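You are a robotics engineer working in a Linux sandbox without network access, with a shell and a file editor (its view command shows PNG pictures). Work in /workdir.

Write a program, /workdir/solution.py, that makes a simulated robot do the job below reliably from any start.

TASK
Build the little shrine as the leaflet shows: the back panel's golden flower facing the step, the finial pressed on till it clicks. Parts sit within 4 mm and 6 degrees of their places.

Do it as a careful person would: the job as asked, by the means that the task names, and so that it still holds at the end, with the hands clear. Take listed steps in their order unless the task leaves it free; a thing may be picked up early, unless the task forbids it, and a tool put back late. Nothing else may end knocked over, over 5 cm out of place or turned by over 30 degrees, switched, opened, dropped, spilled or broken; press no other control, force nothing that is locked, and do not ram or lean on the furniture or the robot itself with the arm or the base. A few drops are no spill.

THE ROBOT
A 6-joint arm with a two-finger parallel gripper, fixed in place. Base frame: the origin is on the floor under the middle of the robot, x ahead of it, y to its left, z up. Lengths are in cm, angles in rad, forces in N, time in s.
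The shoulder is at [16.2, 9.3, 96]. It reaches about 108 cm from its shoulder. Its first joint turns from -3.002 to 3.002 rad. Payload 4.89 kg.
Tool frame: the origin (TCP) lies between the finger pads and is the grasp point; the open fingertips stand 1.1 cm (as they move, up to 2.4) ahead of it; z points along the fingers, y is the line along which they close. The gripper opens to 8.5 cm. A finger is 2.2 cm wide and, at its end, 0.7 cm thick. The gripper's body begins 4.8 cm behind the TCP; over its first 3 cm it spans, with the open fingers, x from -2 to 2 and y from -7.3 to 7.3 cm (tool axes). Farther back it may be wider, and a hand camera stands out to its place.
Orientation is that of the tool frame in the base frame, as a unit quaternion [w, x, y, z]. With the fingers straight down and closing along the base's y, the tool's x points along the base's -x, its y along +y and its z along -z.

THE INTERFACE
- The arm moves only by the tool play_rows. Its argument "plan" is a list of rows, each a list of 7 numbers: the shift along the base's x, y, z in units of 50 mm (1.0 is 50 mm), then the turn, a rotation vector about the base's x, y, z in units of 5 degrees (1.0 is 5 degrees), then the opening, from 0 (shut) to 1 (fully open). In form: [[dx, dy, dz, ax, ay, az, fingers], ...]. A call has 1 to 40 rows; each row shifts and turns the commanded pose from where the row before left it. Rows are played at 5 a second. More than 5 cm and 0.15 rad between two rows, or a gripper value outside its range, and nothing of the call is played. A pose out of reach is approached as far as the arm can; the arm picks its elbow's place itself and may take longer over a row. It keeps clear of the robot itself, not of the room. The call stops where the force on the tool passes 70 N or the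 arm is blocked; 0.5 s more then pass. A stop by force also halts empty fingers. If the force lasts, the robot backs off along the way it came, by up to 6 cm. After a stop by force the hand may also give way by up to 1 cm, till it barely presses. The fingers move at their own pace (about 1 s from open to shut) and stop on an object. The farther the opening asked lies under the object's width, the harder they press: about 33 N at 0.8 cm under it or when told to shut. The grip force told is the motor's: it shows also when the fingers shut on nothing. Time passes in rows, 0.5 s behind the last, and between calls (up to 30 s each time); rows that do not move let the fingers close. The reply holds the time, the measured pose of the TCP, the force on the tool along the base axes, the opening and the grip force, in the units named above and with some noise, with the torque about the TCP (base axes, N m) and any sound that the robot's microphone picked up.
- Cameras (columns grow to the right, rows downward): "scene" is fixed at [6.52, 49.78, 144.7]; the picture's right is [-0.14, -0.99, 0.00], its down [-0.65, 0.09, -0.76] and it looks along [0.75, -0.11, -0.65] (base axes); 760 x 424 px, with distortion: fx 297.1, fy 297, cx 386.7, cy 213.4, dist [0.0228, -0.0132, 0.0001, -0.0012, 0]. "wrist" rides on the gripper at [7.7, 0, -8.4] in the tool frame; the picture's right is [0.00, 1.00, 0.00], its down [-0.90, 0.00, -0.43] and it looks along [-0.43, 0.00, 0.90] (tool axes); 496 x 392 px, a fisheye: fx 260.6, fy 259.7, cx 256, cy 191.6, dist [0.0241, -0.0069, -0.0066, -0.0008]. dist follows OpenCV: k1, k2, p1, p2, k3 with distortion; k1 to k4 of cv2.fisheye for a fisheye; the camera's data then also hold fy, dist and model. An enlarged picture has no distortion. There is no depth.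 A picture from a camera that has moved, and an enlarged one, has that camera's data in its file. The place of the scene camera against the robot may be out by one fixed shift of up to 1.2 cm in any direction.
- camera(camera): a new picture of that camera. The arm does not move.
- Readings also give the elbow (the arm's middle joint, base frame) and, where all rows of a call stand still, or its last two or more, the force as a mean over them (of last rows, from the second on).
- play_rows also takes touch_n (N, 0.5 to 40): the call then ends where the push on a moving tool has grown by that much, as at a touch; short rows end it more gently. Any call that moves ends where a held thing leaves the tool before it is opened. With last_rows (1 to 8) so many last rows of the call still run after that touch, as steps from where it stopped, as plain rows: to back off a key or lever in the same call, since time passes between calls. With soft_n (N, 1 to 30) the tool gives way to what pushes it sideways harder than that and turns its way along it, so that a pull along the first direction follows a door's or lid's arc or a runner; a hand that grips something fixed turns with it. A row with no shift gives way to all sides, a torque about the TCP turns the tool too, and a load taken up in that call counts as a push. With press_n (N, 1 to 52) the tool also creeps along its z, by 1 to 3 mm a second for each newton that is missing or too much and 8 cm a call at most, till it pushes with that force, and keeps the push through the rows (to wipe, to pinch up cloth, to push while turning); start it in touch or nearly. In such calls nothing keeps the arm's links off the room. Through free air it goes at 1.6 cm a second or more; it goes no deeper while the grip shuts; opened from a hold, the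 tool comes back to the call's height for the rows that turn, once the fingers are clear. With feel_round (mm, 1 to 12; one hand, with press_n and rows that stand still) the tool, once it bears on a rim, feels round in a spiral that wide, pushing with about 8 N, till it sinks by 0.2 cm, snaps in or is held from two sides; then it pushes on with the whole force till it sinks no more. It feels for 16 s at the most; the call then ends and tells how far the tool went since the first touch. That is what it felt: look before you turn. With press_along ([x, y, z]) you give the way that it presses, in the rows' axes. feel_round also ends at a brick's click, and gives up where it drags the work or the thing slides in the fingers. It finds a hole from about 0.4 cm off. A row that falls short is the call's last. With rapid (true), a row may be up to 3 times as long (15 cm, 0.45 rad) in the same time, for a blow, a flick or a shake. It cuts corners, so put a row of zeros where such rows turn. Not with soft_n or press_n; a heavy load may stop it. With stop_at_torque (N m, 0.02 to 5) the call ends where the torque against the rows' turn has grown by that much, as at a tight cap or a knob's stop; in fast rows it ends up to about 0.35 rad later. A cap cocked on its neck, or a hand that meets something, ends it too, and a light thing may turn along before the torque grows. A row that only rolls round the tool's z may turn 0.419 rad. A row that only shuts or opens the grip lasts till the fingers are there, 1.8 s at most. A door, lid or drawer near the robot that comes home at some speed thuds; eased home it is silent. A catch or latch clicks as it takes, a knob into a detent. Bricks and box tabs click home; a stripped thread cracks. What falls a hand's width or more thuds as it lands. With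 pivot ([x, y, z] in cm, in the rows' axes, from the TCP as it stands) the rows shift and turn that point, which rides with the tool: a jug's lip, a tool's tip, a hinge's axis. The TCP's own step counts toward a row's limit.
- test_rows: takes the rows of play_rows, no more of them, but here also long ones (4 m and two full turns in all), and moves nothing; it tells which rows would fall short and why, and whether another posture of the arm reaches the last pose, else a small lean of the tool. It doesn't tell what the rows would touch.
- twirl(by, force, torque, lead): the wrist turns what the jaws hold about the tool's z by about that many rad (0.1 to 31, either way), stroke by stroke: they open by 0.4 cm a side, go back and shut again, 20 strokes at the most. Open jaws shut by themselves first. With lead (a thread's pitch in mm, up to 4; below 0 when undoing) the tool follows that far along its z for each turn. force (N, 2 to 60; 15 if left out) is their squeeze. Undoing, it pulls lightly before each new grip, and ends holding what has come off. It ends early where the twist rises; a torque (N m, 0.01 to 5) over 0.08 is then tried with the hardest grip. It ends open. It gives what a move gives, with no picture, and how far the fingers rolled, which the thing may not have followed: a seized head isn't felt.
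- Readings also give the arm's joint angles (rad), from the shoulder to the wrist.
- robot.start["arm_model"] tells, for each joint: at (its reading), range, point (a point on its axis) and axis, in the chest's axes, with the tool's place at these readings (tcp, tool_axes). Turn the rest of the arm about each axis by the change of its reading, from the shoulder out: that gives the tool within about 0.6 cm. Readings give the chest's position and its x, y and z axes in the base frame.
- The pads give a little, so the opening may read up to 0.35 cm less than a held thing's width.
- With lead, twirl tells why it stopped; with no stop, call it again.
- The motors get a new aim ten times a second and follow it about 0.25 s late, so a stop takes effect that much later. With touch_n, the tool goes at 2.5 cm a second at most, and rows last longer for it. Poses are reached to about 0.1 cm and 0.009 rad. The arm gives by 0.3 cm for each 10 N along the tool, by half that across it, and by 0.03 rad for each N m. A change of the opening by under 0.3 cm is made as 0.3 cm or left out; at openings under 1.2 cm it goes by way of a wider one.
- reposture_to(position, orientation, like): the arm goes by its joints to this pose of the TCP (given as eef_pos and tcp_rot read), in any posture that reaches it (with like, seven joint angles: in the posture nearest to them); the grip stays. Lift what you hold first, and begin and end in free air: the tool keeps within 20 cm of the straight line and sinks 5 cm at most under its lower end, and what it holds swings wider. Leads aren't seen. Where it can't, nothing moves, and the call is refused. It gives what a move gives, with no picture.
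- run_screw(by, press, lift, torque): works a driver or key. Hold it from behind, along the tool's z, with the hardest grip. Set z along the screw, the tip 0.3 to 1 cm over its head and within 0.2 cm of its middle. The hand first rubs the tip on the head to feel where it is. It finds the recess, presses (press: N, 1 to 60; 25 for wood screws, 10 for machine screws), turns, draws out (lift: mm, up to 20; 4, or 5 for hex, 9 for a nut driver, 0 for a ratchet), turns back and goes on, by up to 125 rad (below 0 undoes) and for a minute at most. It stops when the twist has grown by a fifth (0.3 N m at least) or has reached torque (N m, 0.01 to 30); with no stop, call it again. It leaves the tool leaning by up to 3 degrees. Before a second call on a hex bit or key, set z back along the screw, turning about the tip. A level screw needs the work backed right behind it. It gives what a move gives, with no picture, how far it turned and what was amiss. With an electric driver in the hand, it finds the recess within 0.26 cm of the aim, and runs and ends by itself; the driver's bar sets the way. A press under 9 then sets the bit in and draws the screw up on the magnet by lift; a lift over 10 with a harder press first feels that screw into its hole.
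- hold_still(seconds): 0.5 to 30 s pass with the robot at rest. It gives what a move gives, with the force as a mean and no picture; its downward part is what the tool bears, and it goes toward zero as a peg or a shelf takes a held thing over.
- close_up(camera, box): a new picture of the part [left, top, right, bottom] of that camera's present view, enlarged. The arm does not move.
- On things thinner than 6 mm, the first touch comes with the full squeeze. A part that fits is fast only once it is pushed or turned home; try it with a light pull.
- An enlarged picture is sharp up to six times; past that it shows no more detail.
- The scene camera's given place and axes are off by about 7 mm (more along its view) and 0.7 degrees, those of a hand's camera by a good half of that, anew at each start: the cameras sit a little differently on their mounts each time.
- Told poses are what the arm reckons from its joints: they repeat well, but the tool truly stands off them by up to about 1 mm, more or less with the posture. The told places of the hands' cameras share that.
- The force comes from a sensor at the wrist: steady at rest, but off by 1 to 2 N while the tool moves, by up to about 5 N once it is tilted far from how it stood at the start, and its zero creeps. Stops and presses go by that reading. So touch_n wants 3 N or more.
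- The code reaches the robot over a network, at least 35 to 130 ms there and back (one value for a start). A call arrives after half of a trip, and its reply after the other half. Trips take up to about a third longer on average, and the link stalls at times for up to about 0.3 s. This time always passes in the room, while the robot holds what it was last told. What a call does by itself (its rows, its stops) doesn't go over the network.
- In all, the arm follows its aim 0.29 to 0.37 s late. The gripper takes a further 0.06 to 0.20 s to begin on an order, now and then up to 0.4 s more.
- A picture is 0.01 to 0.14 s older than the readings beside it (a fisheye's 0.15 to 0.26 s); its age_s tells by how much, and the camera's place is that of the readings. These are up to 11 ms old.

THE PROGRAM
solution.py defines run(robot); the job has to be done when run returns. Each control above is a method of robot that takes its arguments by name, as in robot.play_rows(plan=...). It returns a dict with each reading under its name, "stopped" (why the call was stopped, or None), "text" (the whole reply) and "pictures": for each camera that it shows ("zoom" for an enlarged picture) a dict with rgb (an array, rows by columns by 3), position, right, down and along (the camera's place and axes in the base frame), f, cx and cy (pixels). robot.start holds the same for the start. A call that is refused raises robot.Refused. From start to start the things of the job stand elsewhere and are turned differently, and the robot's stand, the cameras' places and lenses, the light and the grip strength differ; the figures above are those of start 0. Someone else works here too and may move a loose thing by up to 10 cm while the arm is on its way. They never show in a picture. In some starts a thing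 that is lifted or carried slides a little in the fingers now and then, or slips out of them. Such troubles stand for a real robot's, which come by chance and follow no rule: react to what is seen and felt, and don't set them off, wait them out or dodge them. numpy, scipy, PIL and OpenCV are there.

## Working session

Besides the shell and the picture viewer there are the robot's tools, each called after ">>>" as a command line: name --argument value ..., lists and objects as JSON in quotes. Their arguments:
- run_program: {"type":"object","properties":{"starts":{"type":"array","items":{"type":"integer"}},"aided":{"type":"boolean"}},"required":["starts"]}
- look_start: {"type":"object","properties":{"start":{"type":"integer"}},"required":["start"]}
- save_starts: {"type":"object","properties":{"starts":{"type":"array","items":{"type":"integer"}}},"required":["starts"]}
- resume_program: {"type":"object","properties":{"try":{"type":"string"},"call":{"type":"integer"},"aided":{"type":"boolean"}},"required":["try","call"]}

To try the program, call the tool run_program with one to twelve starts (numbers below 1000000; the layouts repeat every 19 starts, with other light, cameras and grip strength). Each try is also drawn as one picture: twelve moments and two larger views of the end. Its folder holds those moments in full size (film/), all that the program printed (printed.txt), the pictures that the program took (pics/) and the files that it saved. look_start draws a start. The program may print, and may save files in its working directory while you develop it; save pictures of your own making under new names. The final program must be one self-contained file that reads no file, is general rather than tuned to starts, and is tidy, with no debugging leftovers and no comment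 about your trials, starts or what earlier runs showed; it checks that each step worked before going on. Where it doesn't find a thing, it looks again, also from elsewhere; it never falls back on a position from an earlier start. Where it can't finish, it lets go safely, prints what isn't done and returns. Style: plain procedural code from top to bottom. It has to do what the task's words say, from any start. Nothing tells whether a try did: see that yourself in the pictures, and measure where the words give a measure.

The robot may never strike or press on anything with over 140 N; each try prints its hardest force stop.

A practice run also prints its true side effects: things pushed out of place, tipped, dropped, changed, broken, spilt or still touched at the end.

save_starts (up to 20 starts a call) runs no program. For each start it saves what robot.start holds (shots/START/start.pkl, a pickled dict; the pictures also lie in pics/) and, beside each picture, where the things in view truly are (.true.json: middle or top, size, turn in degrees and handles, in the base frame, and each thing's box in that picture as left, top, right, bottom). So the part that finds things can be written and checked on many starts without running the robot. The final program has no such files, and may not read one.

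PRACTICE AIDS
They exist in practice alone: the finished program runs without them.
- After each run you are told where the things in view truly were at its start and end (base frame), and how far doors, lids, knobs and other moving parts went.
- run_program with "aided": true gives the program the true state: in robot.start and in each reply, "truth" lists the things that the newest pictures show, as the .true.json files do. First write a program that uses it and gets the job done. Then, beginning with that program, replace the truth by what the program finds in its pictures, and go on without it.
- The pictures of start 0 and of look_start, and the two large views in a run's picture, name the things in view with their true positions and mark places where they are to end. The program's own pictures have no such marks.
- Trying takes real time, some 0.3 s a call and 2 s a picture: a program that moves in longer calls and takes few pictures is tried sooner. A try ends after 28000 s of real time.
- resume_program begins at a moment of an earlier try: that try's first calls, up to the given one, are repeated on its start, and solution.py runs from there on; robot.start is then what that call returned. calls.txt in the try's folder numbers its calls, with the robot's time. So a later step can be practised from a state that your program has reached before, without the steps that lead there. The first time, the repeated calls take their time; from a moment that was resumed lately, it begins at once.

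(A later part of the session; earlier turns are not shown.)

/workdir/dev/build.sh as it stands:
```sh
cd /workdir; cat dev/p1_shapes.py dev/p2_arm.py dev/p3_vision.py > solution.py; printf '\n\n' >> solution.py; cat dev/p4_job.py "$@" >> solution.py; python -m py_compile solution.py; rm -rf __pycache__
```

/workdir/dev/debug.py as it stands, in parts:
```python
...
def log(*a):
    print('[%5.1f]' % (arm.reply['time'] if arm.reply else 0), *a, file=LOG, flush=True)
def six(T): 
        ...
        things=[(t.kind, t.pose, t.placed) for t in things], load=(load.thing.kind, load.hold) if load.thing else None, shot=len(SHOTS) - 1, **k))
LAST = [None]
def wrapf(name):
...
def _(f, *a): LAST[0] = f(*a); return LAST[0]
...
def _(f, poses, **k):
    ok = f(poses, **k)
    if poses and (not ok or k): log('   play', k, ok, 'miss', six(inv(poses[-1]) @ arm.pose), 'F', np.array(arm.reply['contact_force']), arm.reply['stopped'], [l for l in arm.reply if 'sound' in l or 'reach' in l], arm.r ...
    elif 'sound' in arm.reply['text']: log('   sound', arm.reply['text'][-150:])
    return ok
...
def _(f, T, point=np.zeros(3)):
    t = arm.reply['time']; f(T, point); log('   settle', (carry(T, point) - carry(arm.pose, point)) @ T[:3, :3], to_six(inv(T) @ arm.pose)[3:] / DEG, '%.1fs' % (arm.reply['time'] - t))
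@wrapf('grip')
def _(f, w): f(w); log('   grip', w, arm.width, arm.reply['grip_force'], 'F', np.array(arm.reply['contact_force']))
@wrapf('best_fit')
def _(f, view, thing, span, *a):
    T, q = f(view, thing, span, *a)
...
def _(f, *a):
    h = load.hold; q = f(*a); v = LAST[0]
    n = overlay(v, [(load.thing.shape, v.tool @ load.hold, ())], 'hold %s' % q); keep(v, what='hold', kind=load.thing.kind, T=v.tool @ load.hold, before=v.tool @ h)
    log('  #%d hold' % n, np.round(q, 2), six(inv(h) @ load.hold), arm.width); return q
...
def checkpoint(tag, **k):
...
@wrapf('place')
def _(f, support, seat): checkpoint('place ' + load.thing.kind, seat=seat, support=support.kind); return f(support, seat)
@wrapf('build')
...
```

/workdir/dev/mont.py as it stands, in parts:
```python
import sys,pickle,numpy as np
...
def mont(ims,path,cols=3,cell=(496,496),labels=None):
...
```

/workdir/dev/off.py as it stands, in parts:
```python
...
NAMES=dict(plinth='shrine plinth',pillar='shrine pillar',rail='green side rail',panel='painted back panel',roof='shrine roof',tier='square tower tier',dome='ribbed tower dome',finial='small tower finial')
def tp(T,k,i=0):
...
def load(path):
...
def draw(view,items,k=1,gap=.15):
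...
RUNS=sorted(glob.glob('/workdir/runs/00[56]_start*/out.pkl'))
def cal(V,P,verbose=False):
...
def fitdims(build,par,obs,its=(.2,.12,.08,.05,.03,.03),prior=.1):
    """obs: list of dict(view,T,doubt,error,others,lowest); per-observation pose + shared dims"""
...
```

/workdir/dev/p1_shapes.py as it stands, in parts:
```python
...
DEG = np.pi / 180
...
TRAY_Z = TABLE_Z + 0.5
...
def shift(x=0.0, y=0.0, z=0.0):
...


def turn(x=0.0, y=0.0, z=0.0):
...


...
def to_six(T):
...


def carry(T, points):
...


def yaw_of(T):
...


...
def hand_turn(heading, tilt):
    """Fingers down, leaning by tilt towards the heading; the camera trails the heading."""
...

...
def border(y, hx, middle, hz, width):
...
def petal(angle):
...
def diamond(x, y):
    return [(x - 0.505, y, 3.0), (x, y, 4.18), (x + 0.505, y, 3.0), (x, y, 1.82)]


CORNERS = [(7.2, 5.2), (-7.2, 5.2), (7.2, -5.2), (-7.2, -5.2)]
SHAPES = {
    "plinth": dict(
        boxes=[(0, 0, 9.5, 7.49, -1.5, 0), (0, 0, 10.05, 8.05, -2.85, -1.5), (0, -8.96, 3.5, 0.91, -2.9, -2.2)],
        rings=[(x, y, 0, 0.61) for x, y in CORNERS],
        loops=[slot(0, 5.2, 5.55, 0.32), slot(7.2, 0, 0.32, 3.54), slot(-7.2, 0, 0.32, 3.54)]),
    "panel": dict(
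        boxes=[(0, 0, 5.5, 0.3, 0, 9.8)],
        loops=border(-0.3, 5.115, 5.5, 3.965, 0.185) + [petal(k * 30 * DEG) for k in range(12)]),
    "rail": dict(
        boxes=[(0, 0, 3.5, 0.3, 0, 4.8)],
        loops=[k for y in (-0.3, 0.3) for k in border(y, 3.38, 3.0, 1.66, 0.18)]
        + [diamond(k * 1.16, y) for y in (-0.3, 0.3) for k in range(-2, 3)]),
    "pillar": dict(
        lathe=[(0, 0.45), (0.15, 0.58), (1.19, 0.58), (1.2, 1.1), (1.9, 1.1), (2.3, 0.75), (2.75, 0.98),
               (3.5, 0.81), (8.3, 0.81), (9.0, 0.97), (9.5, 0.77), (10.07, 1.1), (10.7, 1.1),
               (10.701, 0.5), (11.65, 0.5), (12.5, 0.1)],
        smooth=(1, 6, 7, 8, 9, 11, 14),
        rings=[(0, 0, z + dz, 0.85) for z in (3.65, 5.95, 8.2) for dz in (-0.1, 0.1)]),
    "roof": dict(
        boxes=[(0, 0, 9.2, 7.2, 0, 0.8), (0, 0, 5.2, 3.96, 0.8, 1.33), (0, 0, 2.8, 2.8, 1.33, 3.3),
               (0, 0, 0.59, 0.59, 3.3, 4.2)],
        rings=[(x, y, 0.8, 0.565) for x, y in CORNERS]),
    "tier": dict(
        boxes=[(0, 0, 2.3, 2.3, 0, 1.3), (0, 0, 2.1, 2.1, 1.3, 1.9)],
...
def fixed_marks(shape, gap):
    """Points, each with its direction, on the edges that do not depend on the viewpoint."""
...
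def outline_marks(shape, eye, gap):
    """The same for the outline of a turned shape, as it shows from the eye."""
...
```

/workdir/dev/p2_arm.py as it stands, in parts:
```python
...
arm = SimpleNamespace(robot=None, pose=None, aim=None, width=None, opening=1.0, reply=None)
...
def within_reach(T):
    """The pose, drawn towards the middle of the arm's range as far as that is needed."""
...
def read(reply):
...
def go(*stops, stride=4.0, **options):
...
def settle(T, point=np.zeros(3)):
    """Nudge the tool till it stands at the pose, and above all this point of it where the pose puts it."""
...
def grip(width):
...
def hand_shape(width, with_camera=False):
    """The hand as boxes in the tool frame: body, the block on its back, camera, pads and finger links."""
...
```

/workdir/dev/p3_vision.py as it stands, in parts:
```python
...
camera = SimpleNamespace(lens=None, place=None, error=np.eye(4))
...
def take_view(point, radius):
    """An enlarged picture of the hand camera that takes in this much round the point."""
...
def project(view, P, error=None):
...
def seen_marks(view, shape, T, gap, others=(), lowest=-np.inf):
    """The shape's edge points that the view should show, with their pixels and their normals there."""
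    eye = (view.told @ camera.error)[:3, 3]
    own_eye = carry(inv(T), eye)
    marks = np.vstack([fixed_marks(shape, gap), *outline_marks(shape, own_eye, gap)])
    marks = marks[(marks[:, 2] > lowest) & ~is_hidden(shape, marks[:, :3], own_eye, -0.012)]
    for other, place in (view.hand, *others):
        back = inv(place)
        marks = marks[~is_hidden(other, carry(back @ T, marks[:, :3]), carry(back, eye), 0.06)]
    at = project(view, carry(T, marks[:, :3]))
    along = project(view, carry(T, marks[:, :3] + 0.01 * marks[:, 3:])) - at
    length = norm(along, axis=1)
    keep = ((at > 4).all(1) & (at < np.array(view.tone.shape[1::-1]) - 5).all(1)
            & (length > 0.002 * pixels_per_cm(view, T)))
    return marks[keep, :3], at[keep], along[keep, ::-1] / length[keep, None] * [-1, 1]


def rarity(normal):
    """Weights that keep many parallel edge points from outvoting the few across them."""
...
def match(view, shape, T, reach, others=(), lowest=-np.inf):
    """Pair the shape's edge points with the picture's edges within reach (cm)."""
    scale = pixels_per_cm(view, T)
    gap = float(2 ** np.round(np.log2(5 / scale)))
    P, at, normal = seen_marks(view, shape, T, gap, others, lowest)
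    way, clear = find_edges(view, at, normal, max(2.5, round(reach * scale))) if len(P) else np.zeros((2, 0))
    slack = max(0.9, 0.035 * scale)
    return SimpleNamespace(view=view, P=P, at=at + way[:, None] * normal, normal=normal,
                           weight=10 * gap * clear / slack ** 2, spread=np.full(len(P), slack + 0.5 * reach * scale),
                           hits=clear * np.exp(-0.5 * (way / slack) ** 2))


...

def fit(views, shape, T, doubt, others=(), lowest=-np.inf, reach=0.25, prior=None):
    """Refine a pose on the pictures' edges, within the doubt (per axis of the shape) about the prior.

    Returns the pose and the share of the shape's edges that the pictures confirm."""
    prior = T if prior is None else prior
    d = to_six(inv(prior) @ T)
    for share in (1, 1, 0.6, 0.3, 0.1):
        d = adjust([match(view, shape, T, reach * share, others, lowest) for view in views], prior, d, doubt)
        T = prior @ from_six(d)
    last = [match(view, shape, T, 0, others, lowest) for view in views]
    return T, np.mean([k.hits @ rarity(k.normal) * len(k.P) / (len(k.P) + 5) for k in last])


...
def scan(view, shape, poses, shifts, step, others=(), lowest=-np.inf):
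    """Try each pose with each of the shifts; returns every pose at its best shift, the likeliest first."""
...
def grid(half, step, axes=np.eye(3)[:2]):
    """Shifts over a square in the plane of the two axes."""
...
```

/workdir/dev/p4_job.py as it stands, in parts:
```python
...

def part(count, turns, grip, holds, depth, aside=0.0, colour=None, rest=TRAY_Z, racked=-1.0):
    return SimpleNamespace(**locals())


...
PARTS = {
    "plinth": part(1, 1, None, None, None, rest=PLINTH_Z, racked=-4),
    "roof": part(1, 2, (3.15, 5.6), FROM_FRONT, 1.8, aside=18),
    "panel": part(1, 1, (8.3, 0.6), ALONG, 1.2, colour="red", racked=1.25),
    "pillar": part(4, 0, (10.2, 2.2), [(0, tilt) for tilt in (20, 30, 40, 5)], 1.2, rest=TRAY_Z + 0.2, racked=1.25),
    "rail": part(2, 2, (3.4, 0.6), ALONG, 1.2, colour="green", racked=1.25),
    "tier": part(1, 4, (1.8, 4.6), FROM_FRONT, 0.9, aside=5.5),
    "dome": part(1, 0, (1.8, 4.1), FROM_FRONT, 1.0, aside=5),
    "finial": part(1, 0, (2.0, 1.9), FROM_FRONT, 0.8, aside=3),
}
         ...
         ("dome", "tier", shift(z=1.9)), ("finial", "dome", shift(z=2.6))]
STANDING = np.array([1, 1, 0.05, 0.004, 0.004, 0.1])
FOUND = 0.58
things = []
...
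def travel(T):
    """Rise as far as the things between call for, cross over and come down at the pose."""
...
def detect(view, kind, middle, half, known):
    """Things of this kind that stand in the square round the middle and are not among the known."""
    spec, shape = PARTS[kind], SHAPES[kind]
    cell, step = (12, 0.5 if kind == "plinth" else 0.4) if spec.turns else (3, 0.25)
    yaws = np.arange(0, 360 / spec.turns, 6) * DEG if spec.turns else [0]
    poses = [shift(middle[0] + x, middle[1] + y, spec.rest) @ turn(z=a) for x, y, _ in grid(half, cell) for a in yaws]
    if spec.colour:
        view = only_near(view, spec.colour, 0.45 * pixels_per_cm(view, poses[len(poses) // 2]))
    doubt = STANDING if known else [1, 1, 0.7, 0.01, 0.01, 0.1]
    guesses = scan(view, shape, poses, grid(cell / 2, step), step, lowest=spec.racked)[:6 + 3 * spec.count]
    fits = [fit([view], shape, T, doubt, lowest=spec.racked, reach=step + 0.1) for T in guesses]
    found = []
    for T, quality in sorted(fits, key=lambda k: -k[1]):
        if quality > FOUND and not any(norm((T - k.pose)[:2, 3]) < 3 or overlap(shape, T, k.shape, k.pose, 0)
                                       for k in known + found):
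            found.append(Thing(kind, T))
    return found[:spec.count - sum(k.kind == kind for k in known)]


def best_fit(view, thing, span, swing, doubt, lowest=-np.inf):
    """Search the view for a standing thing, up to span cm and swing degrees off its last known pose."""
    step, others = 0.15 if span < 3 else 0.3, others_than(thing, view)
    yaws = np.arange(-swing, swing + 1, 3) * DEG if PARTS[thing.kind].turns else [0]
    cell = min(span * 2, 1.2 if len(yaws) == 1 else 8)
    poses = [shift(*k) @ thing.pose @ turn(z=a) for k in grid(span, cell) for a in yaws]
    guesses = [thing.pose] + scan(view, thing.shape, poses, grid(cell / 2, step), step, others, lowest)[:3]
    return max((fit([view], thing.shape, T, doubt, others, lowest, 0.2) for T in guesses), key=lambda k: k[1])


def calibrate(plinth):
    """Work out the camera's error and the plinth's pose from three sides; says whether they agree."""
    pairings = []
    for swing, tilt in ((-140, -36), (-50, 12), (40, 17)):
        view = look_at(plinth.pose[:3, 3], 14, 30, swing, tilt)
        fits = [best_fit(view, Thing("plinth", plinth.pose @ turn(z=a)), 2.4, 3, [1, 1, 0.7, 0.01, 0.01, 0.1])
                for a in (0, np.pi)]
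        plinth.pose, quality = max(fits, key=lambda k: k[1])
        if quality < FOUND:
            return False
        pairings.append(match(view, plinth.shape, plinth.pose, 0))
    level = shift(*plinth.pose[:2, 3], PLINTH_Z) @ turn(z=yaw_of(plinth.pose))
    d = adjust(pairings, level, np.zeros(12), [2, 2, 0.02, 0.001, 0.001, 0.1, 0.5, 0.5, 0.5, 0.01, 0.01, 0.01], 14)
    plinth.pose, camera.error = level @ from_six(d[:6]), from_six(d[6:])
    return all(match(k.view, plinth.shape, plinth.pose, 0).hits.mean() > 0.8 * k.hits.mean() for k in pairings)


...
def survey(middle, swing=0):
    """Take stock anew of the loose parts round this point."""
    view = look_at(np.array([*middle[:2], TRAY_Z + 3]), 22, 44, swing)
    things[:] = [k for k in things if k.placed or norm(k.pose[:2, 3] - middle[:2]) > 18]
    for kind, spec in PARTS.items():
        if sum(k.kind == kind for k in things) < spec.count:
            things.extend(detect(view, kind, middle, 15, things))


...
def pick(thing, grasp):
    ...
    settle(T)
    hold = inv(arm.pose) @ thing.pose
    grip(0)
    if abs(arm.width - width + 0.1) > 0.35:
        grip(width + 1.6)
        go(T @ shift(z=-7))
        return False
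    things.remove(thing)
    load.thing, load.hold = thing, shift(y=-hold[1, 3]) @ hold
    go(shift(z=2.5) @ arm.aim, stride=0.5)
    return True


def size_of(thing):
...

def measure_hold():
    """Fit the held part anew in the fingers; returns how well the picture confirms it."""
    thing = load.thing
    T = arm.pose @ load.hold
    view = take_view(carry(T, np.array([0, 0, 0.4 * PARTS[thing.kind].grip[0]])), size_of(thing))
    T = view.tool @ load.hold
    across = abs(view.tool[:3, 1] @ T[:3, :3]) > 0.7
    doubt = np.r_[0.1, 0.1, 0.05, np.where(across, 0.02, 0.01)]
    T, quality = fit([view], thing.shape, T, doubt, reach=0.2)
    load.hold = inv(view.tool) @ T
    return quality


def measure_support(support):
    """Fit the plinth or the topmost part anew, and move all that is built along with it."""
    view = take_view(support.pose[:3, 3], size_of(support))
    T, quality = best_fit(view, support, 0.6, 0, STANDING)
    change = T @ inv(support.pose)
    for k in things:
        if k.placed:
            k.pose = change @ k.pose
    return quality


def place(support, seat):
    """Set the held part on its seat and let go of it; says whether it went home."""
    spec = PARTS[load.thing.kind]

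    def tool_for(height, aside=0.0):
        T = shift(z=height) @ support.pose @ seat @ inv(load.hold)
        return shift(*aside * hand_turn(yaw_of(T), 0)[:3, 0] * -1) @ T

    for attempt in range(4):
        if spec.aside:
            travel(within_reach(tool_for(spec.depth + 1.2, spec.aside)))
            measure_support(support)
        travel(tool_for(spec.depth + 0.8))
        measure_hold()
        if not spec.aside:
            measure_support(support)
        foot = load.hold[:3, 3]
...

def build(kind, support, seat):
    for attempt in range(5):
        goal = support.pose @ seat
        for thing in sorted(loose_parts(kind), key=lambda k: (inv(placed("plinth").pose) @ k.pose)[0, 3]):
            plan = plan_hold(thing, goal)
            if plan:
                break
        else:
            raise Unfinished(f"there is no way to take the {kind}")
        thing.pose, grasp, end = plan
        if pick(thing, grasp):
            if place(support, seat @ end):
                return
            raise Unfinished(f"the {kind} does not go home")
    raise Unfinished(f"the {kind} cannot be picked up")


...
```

View /tmp/a.png

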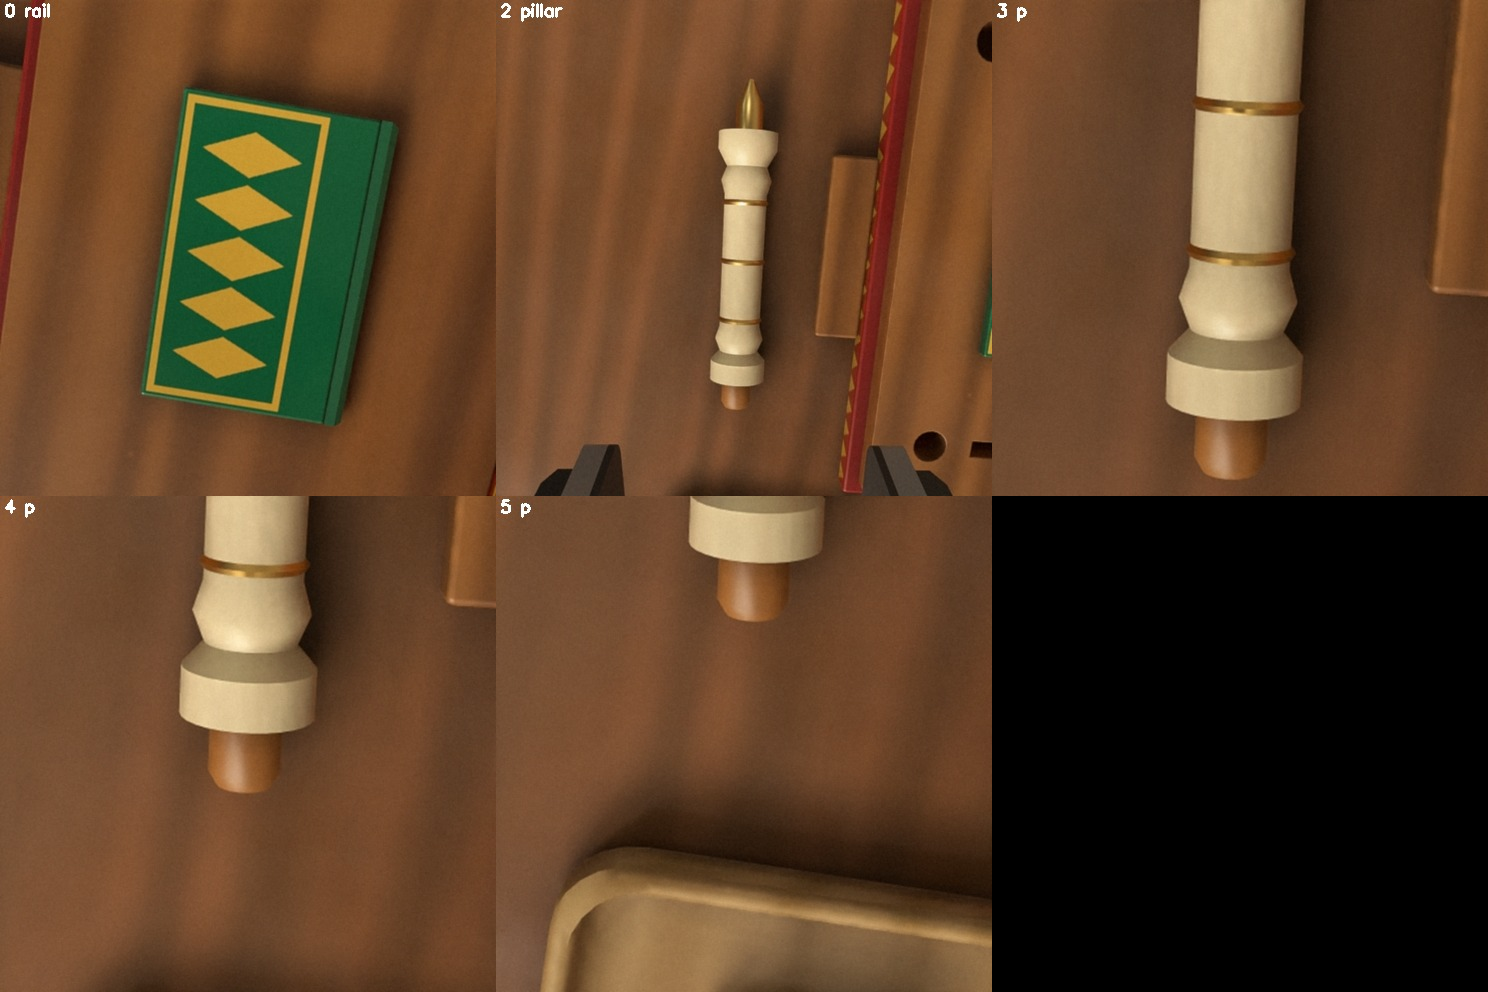

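```bash
cd /workdir; cat >> dev/off.py <<'E'
def views(run):
    d=sorted(glob.glob('/workdir/runs/'+run))[-1]; out=[]
    for k in pickle.load(open(d+'/views.pkl','rb')):
        v=SimpleNamespace(**k); v.tone=cv2.GaussianBlur(np.log(v.rgb.astype(np.float32)+25),(0,0),.7); v.hand=(hand_shape(round(v.width,1)),v.tool); out.append(v)
    return out
E
cat > /tmp/t5.py <<'E'
exec(open('/workdir/dev/off.py').read())
V=views('012*'); camera.error=V[0].error
T=shift(75.9,14.4,77.3)@turn(z=-38*DEG)@turn(x=90*DEG)@shift(z=-2.4)
S=SHAPES['rail']; c=scan(V[0],S,[T@shift(z=2.4)@turn(y=a*DEG)@shift(z=-2.4) for a in (-2,0,2,178,180,182)],grid(1,.05),.1)
T,q=fit([V[0]],S,c[0],[1,.01,1,.001,.1,.001]); print(q)
def rect(v,T,xs,zs,y):
    X,Z=np.meshgrid(xs,zs); uv=project(v,carry(T,np.stack([X,0*X+y,Z],-1))).astype(np.float32); return cv2.remap(v.rgb,uv,None,cv2.INTER_CUBIC)
y=.3*np.sign(T[2,1]); a=rect(V[0],T,np.arange(-4,4,.01),np.arange(5.3,-.7,-.01),y)
for x in (-3.5,3.5): a[::6,int(round((x+4)*100))]=255
for z in (0,4.8): a[int(round((5.3-z)*100)),::6]=255
def brail(hx,h,bx,bz,bm,bw,dx,dw,dh): 
    return dict(boxes=[(0,0,hx,.3,0,h)],loops=[k for y in (-.3,.3) for k in border(y,bx,bm,bz,bw)]+[[(k*dx-dw,y,bm),(k*dx,y,bm+dh),(k*dx+dw,y,bm),(k*dx,y,bm-dh)] for y in (-.3,.3) for k in range(-2,3)])
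fitdims(brail,dict(hx=3.5,h=4.8,bx=3.38,bz=1.66,bm=3,bw=.18,dx=1.16,dw=.505,dh=1.18),[dict(view=V[0],T=T,doubt=[1,.01,1,.001,.1,.001],error=V[0].error)])
T=shift(69.1,5.2,75.1)@turn(z=-38*DEG)@turn(y=-90*DEG)@shift(z=-6.25); S=SHAPES['pillar']
c=scan(V[2],S,[T@shift(z=6.25)@turn(x=a*DEG)@shift(z=-6.25) for a in (-4,-2,0,2,4)],grid(1,.05),.1)
T,q=fit(V[2:5],S,c[0],[.01,1,1,.1,.001,.001]); print(q)
b=[]
for v in (V[2],V[3]):
    Z,Y=np.meshgrid(np.arange(-.5,13,.01),np.arange(-1.5,1.5,.01)); uv=project(v,carry(T,np.stack([0*Z,Y,Z],-1))).astype(np.float32); im=cv2.remap(v.rgb,uv,None,cv2.INTER_CUBIC)
    for z,r in S['lathe']: cv2.circle(im,(int((z+.5)*100),int((r+1.5)*100)),2,(0,255,255),-1)
    for z in range(13): im[:20,int((z+.5)*100)]=255
    b.append(im)
W=np.zeros((1200,1350,3),np.uint8); W[:600,:800]=a; W[600:900]=b[0]; W[900:]=b[1]; cv2.imwrite('/tmp/a.png',W[...,::-1]); np.save('/tmp/Tp.npy',T)
E
python /tmp/t5.py
```

```text
0.7499828538187958
hx=3.385(0.003) h=4.696(0.002) bx=3.377(0.004) bz=1.670(0.003) bm=3.029(0.003) bw=0.178(0.004) dx=1.156(0.002) dw=0.509(0.006) dh=1.157(0.013) hits 0.81
0.701383181084327
```

View /tmp/a.png

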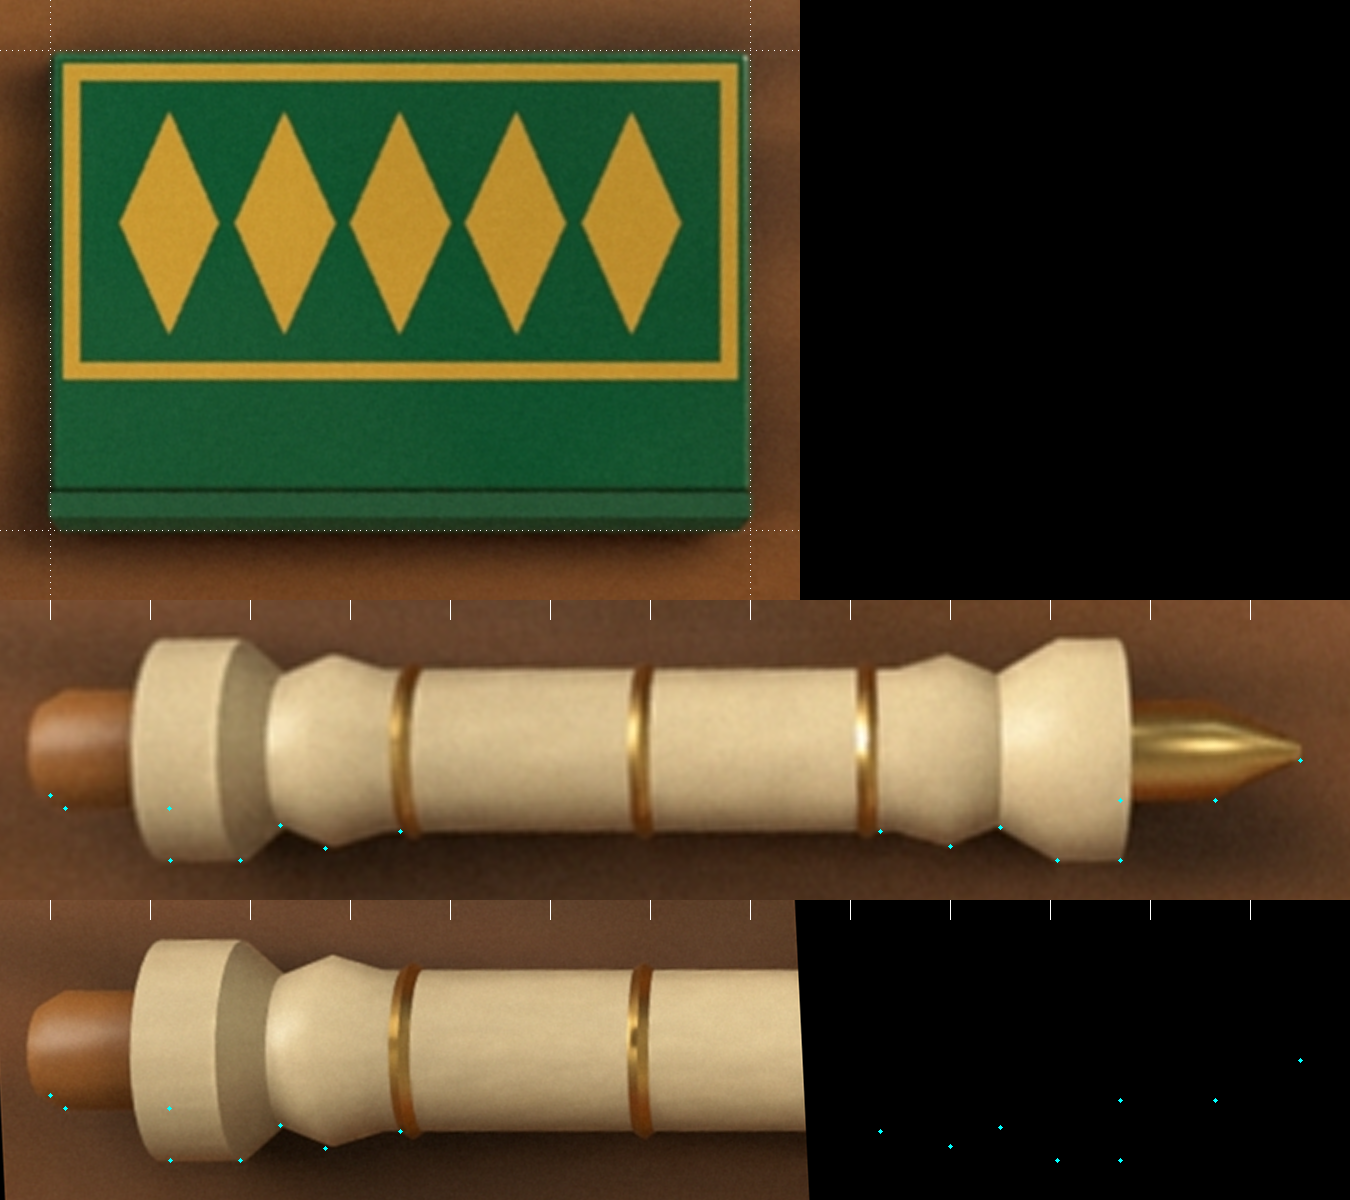

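```bash
cd /workdir; cat > /tmp/t6.py <<'E'
exec(open('/workdir/dev/off.py').read())
V=views('012*'); Tp=np.load('/tmp/Tp.npy')
obs={k:[] for k in NAMES}
for r in RUNS:
    if 'start9' in r: continue
    W,T=load(r); cal(W[1:4],tp(T,'plinth'))
    for kind,j,low in (('panel',6,1.3),('rail',7,1.3),('pillar',8,1.3),('roof',9,-1),('tier',10,-1),('dome',11,-1),('finial',12,-1)):
        P=tp(T,kind); S=SHAPES[kind]
        c=scan(W[j],S,[P@turn(z=a*DEG) for a in (-1,0,1)],grid(.6,.1),.1,lowest=low)
        P,q=fit([W[j]],S,c[0],[1,1,.02,.002,.002,.1],lowest=low,reach=.15)
        if q>.5: obs[kind].append(dict(view=W[j],T=P,doubt=[1,1,.01,.001,.001,.1],error=camera.error,lowest=low))
pickle.dump(obs,open('/tmp/obs.pkl','wb'))
def bp(z1,z2,z3,r3,z4,r4,rs,z5,r5,z6,r6,z7,z8,R,b1,b2,b3,zt,rt):
    return dict(lathe=[(0,.45),(.3,.6),(z1-.001,.6),(z1,R),(z2,R),(z3,r3),(z4,r4),(3.4,rs),(8.5,rs),(z5,r5),(z6,r6),(z7,R),(z8,R),(z8+.001,rt),(zt,rt),(12.5,.08)],smooth=(1,6,7,8,9,11,14),rings=[(0,0,z+d,.84) for z in (b1,b2,b3) for d in (-.08,.08)])
par=dict(z1=1.2,z2=1.95,z3=2.38,r3=.75,z4=2.9,r4=.96,rs=.81,z5=9.03,r5=.96,z6=9.55,r6=.75,z7=10.1,z8=10.7,R=1.1,b1=3.7,b2=6,b3=8.2,zt=11.65,rt=.5)
lying=[dict(view=v,T=Tp@shift(z=-.05),doubt=[.02,1,.01,.1,.001,.001],error=v.error) for v in V[2:4]]
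fitdims(bp,par,lying*2+obs['pillar'],its=(.1,.08,.05,.03,.03))
print('lying only'); fitdims(bp,par,lying,its=(.1,.08,.05,.03,.03))
def br(hx,hy,h1,px,py,h2,b,h3,p,h4,r): return dict(boxes=[(0,0,hx,hy,0,h1),(0,0,px,py,h1,h2),(0,0,b,b,h2,h3),(0,0,p,p,h3,h4)],rings=[(x,y,h1,r) for x,y in CORNERS])
fitdims(br,dict(hx=9.2,hy=7.2,h1=.8,px=5.2,py=3.96,h2=1.33,b=2.8,h3=3.3,p=.59,h4=4.2,r=.565),obs['roof'],its=(.1,.08,.05,.03,.03))
for k in obs: print(k,len(obs[k]))
for k in ('tier','dome','finial'): print(T[NAMES[k]][0]['size'])
ims=[]
for k in ('roof','tier','dome','finial'):
    for o in obs[k][:2]: camera.error=o['error']; ims.append(draw(o['view'],[(k,o['T'])],gap=.25 if k=='roof' else .125))
mont(ims,'/tmp/a.png',cols=4,cell=(496,496))
E
python /tmp/t6.py
```

```text
z1=1.180(0.005) z2=1.985(0.005) z3=2.393(0.006) r3=0.766(0.004) z4=2.874(0.011) r4=0.956(0.003) rs=0.810(0.001) z5=9.007(0.012) r5=0.957(0.002) z6=9.511(0.006) r6=0.753(0.004) z7=10.113(0.007) z8=10.715(0.004) R=1.111(0.001) b1=3.707(0.004) b2=6.011(0.004) b3=8.224(0.004) zt=11.679(0.009) rt=0.489(0.002) hits 0.83
lying only
z1=1.185(0.008) z2=2.001(0.007) z3=2.398(0.008) r3=0.759(0.010) z4=2.885(0.027) r4=0.958(0.008) rs=0.809(0.003) z5=9.013(0.041) r5=0.957(0.015) z6=9.512(0.009) r6=0.768(0.015) z7=10.102(0.034) z8=10.729(0.009) R=1.104(0.004) b1=3.713(0.007) b2=6.013(0.006) b3=8.214(0.008) zt=11.637(0.036) rt=0.495(0.008) hits 0.91
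hx=9.197(0.003) hy=7.188(0.003) h1=0.807(0.008) px=5.172(0.003) py=3.952(0.002) h2=1.397(0.009) b=2.797(0.002) h3=3.315(0.009) p=0.597(0.002) h4=4.140(0.012) r=0.560(0.002) hits 0.9
plinth 0
pillar 7
rail 7
panel 7
roof 7
tier 7
dome 7
finial 7
[4.6, 4.6, 2.9]
[4.1, 4.1, 3.4]
[1.9, 1.9, 3.6]
```

View /tmp/a.png

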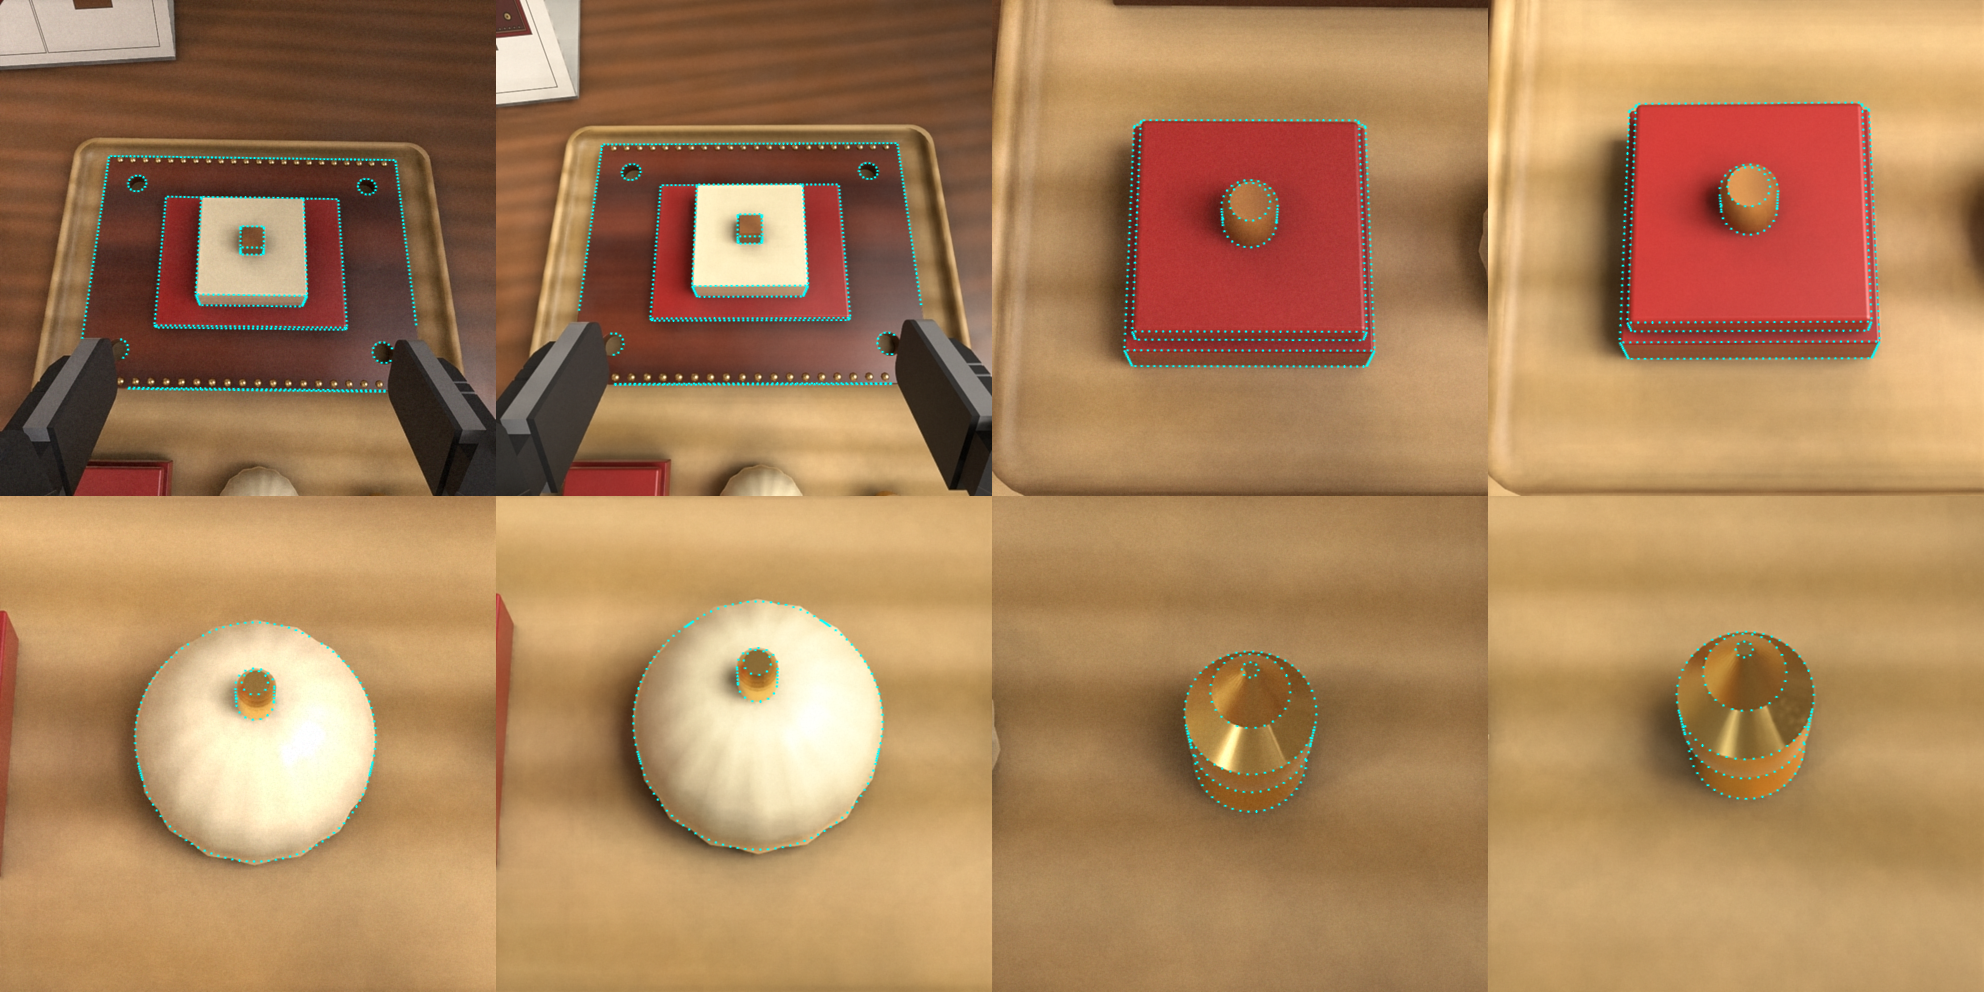

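```bash
cd /workdir; python - <<'E'
s=open('dev/p1_shapes.py').read()
a=s.index('    "panel": dict('); b=s.index('    "tier": dict(')
s=s[:a]+'''    "panel": dict(
        boxes=[(0, 0, 5.49, 0.295, 0.12, 9.78)],
        paint=dict(loops=border(-0.3, 5.115, 5.5, 3.965, 0.185) + [petal(k * 30 * DEG) for k in range(12)])),
    "rail": dict(
        boxes=[(0, 0, 3.49, 0.295, 0.12, 4.78)],
        paint=dict(loops=[k for y in (-0.3, 0.3) for k in border(y, 3.38, 3.1, 1.6, 0.18)]
                   + [diamond(k * 1.155, y) for y in (-0.3, 0.3) for k in range(-2, 3)])),
    "pillar": dict(
        lathe=[(0, 0.45), (0.3, 0.6), (1.199, 0.6), (1.2, 1.105), (2.0, 1.105), (2.4, 0.76), (2.88, 0.96),
               (3.4, 0.81), (8.5, 0.81), (9.0, 0.96), (9.5, 0.76), (10.1, 1.105), (10.7, 1.105),
               (10.701, 0.49), (11.66, 0.49), (12.5, 0.08)],
        smooth=(1, 6, 7, 8, 9, 11, 14),
        rings=[(0, 0, z + dz, 0.84) for z in (3.7, 6.0, 8.21) for dz in (-0.08, 0.08)]),
    "roof": dict(
        boxes=[(0, 0, 9.2, 7.19, 0, 0.8), (0, 0, 5.18, 3.96, 0.8, 1.4), (0, 0, 2.8, 2.8, 1.4, 3.3),
               (0, 0, 0.6, 0.6, 3.3, 4.15)],
        rings=[(x, y, 0.8, 0.56) for x, y in CORNERS]),
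'''+s[b:]
s=s.replace("[(x - 0.505, y, 3.0), (x, y, 4.18), (x + 0.505, y, 3.0), (x, y, 1.82)]","[(x - 0.505, y, 3.1), (x, y, 4.24), (x + 0.505, y, 3.1), (x, y, 1.96)]")
open('dev/p1_shapes.py','w').write(s)
s=open('dev/p3_vision.py').read()
s=s.replace('''    marks = np.vstack([fixed_marks(shape, gap), *outline_marks(shape, own_eye, gap)])
''','''    marks = np.vstack([fixed_marks(shape, gap), *outline_marks(shape, own_eye, gap)])
    if "paint" in shape and abs(own_eye[1]) > 0.2 * norm(own_eye):
        marks = np.vstack([marks, fixed_marks(shape["paint"], gap)])
''')
s=s.replace('''weight=10 * gap * clear / slack ** 2, spread''','''weight=30 * share * clear / slack ** 2, spread''')
s=s.replace('''    slack = max(0.9, 0.035 * scale)
''','''    slack, share = max(0.9, 0.035 * scale), rarity(normal) * len(P) / (len(P) + 5)
''')
s=s.replace("hits=clear * np.exp(-0.5 * (way / slack) ** 2))","quality=share @ (clear * np.exp(-0.5 * (way / slack) ** 2)))")
s=s.replace('''    last = [match(view, shape, T, 0, others, lowest) for view in views]
    return T, np.mean([k.hits @ rarity(k.normal) * len(k.P) / (len(k.P) + 5) for k in last])
''','''    return T, match(view, shape, T, 0, others, lowest).quality
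''')
s=s.replace("def fit(views,","def fit(view,").replace("[match(view, shape, T, reach * share, others, lowest) for view in views]","[match(view, shape, T, reach * share, others, lowest)]")
s=s.replace("on the pictures' edges","on the picture's edges").replace("that the pictures confirm","that the picture confirms")
open('dev/p3_vision.py','w').write(s)
import re
for f in ('dev/p4_job.py','dev/off.py'):
    s=open(f).read(); s=s.replace('fit([view]','fit(view').replace('fit([v]','fit(v').replace('.hits.mean()','.quality'); open(f,'w').write(s)
s=open('dev/p4_job.py').read()
s=s.replace("[2, 2, 0.02, 0.001, 0.001, 0.1, 0.5, 0.5, 0.5, 0.01, 0.01, 0.01]","[2, 2, 1e-4, 1e-5, 1e-5, 0.1, 1, 1, 1, 0.02, 0.02, 0.02]")
s=s.replace("STANDING = np.array([1, 1, 0.05, 0.004, 0.004, 0.1])","STANDING = np.array([1, 1, 0.02, 0.002, 0.002, 0.1])")
s=s.replace("    return found[:spec.count - sum(k.kind == kind for k in known)]\n","    return found\n")
s=s.replace('''        if sum(k.kind == kind for k in things) < spec.count:''','''        if sum(k.placed and k.kind == kind for k in things) < spec.count:''')
s=s.replace("def part(count, turns, grip, holds, depth, aside=0.0,","def part(count, turns, grip, holds, depth, sight=0, aside=0.0,")
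s=s.replace("1.8, aside=18)","1.8, 12, aside=18)").replace('1.2, colour="red"','1.2, 3, colour="red"').replace("1.2, rest=TRAY_Z + 0.2","1.2, 4, rest=TRAY_Z + 0.2").replace('1.2, colour="green"','1.2, 3, colour="green"')
s=s.replace("0.9, aside=5.5","0.9, 4.5, aside=5.5").replace("1.0, aside=5)","1.0, 3.5, aside=5)").replace("0.8, aside=3)","0.8, 2.5, aside=3)")
s=s.replace("    load.thing, load.hold = thing, shift(y=-hold[1, 3]) @ hold\n","""    pitch = to_six(hold @ grasp)[4]
    load.thing, load.hold = thing, shift(hold[0, 3], 0, hold[2, 3]) @ turn(y=pitch) @ inv(turn(*to_six(grasp)[3:]))
""")
a=s.index('def measure_hold'); b=s.index('def build(')
s=s[:a]+'''def measure_hold():
    """Fit the held part anew in the fingers; returns how well the picture confirms it."""
    thing = load.thing
    thing.pose = arm.pose @ load.hold
    view = take_view(carry(thing.pose, np.array([0, 0, 0.4 * PARTS[thing.kind].grip[0]])), size_of(thing))
    T = view.tool @ load.hold
    across = abs(view.tool[:3, 1] @ T[:3, :3]) > 0.7
    doubt = np.r_[0.1, 0.1, 0.04, np.where(across, 0.015, 0.005)]
    T, quality = fit(view, thing.shape, T, doubt, [(k.shape, k.pose) for k in things], reach=0.2)
    load.hold = inv(view.tool) @ T
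    return quality


def move_built(support, T):
    """Put the support at this pose, and move all that is built along with it."""
    change = T @ inv(support.pose)
    for k in things:
        if k.placed:
            k.pose = change @ k.pose


def measure_support(support, point, radius):
    """Fit the plinth or the topmost part anew: first as a whole, then closely round the point."""
    view = take_view(point, max(radius, 0.75 * size_of(support)))
    T, quality = best_fit(view, support, 0.6, 0, [1, 1, 1e-4, 1e-5, 1e-5, 0.05])
    move_built(support, T)
    if radius < 0.75 * size_of(support):
        view = take_view(point, radius)
        move_built(support, best_fit(view, support, 0, 0, [0.1, 0.1, 1e-4, 1e-5, 1e-5, 0.001])[0])
    return quality


def place(support, seat):
    """Set the held part on its seat and let go of it; says whether it went home."""
    spec = PARTS[load.thing.kind]

    def tool_for(height, ahead=0.0):
        T = shift(z=height) @ support.pose @ seat @ inv(load.hold)
        return turn(z=yaw_of(T)) @ shift(x=ahead) @ turn(z=-yaw_of(T)) @ T

    for ahead in (0, 0, 0.08, -0.08, 0.16, -0.16, 0):
        travel(within_reach(tool_for(spec.depth + (1.2 if spec.aside else 0.7), spec.aside)))
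        measure_hold()
        near_end = 0 if spec.aside or not spec.turns else -load.thing.shape["boxes"][0][2] - 0.5
        goal = support.pose @ seat
        measure_support(support, goal[:3, 3] + near_end * hand_turn(yaw_of(arm.pose), 0)[:3, 0] * -1
                        + [0, 0, 0 if spec.aside else spec.depth], spec.sight)
        arm.aim = arm.pose
        if spec.aside:
            travel(tool_for(spec.depth + 0.7))
        go(tool_for(spec.depth + 0.3, ahead))
        settle(tool_for(spec.depth + 0.3, ahead), load.hold[:3, 3])
        go(shift(z=-spec.depth - 0.7) @ arm.aim, stride=0.1, touch_n=6)
        if (arm.pose - tool_for(0))[2, 3] < 0.25:
            break
        go(shift(z=(tool_for(spec.depth + 0.7) - arm.aim)[2, 3]) @ arm.aim, stride=0.5)
    else:
        return False
    thing, load.thing = load.thing, None
    thing.pose, thing.placed = support.pose @ seat, True
    things.append(thing)
    grip(spec.grip[1] + 1.0)
    go(arm.aim @ shift(z=-6), stride=1.0)
    return True


'''+s[b:]
s=s.replace("    guesses = [thing.pose] + scan(view, thing.shape, poses, grid(cell / 2, step), step, others, lowest)[:3]\n","    guesses = [thing.pose] + scan(view, thing.shape, poses, grid(cell / 2, step), step, others, lowest)[:3 * (span > 0)]\n")
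s=s.replace("cell = min(span * 2, 1.2 if len(yaws) == 1 else 8)","cell = np.clip(span * 2, step, 1.2 if len(yaws) == 1 else 8)")
open('dev/p4_job.py','w').write(s)
s=open('dev/debug.py').read()
s=s.replace('''np.array(arm.reply['contact_force']), arm.reply['stopped'], [l for l in arm.reply if 'sound' in l or 'reach' in l], arm.reply.get('sound', ''))''','''np.array(arm.reply['contact_force']), np.array(arm.reply['wrist_torque']), str(arm.reply['stopped'])[8:44], [l for l in arm.reply if 'sound' in l or 'reach' in l] or '', arm.reply.get('sound', ''),
        'REL ' + six(inv(GOAL[0].pose @ GOAL[1]) @ arm.pose @ load.hold) if load.thing and GOAL else '')''')
s=s.replace("    if poses and (not ok or k): log(","    if poses and (not ok or k.get('touch_n', 8) != 8): log(")
s=s.replace("LAST = [None]","LAST = [None]; GOAL = []")
s=s.replace("def _(f, support, seat): checkpoint(","def _(f, support, seat): GOAL[:] = support, seat; checkpoint(")
s=s.replace("    t = arm.reply['time']; f(T, point); log(","    t = arm.reply['time']; f(T, point)\n    if load.thing: log(")
s=s.replace("def _(f, w): f(w); log(","def _(f, w):\n    f(w)\n    if not w: log(")
s=s.replace("'hold %s' % q","'hold %.2f' % q")
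open('dev/debug.py','w').write(s)
E
sh dev/build.sh dev/debug.py
```

```text
(no output)
```

>>> run_program --starts '[7]'

```text
start 7: the program ran to its end; ended at 409 s after 190 calls; force stops 0; side effects: none; picture: runs/013_start7/film.png
truly, at the start (base frame, cm): shrine plinth middle [76.4, 14.9, 75.5], turned -38.0 degrees; shrine pillar middle [51.3, 37.5, 80.9], turned -52.0 degrees; shrine pillar middle [54.1, 34.0, 80.9], turned -52.0 degrees; shrine pillar middle [56.8, 30.4, 80.9], turned -52.0 degrees; shrine pillar middle [59.6, 26.9, 80.9], turned -52.0 degrees; green side rail middle [46.3, 30.2, 76.9], turned 38.0 degrees; green side rail middle [51.2, 23.8, 76.9], turned 38.0 degrees; painted back panel middle [61.8, 37.1, 79.4], turned -52.0 degrees; shrine roof middle [96.8, 0.8, 76.6], turned -45.0 degrees; square tower tier middle [83.2, -4.0, 75.9], turned -45.0 degrees; ribbed tower dome middle [88.0, -8.8, 76.2], turned -45.0 degrees; small tower finial middle [92.2, -13.0, 76.3], turned -45.0 degrees
truly, at the end (base frame, cm): shrine plinth middle [76.4, 14.9, 75.5], turned -38.0 degrees; shrine pillar middle [85.9, 15.3, 82.0], turned -52.0 degrees; shrine pillar middle [74.6, 24.2, 82.0], turned -52.0 degrees; shrine pillar middle [79.4, 7.1, 82.1], turned -52.0 degrees; shrine pillar middle [68.1, 16.0, 82.1], turned -52.0 degrees; green side rail middle [82.6, 11.1, 78.0], turned 52.0 degrees; painted back panel middle [80.2, 19.7, 80.5], turned -38.0 degrees; shrine roof middle [77.1, 15.6, 88.6], turned -38.0 degrees; square tower tier middle [77.1, 15.6, 91.2], turned -38.0 degrees; ribbed tower dome middle [77.1, 15.6, 93.4], turned -45.0 degrees; small tower finial middle [77.2, 15.6, 96.2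], turned -45.0 degrees; little shrine leaflet middle [92.7, 36.4, 87.3], turned -50.0 degrees; shrine roof tray middle [93.4, -2.6, 74.6], turned -45.0 degrees; shrine pillar tray middle [54.3, 31.2, 74.9], turned -52.0 degrees
```

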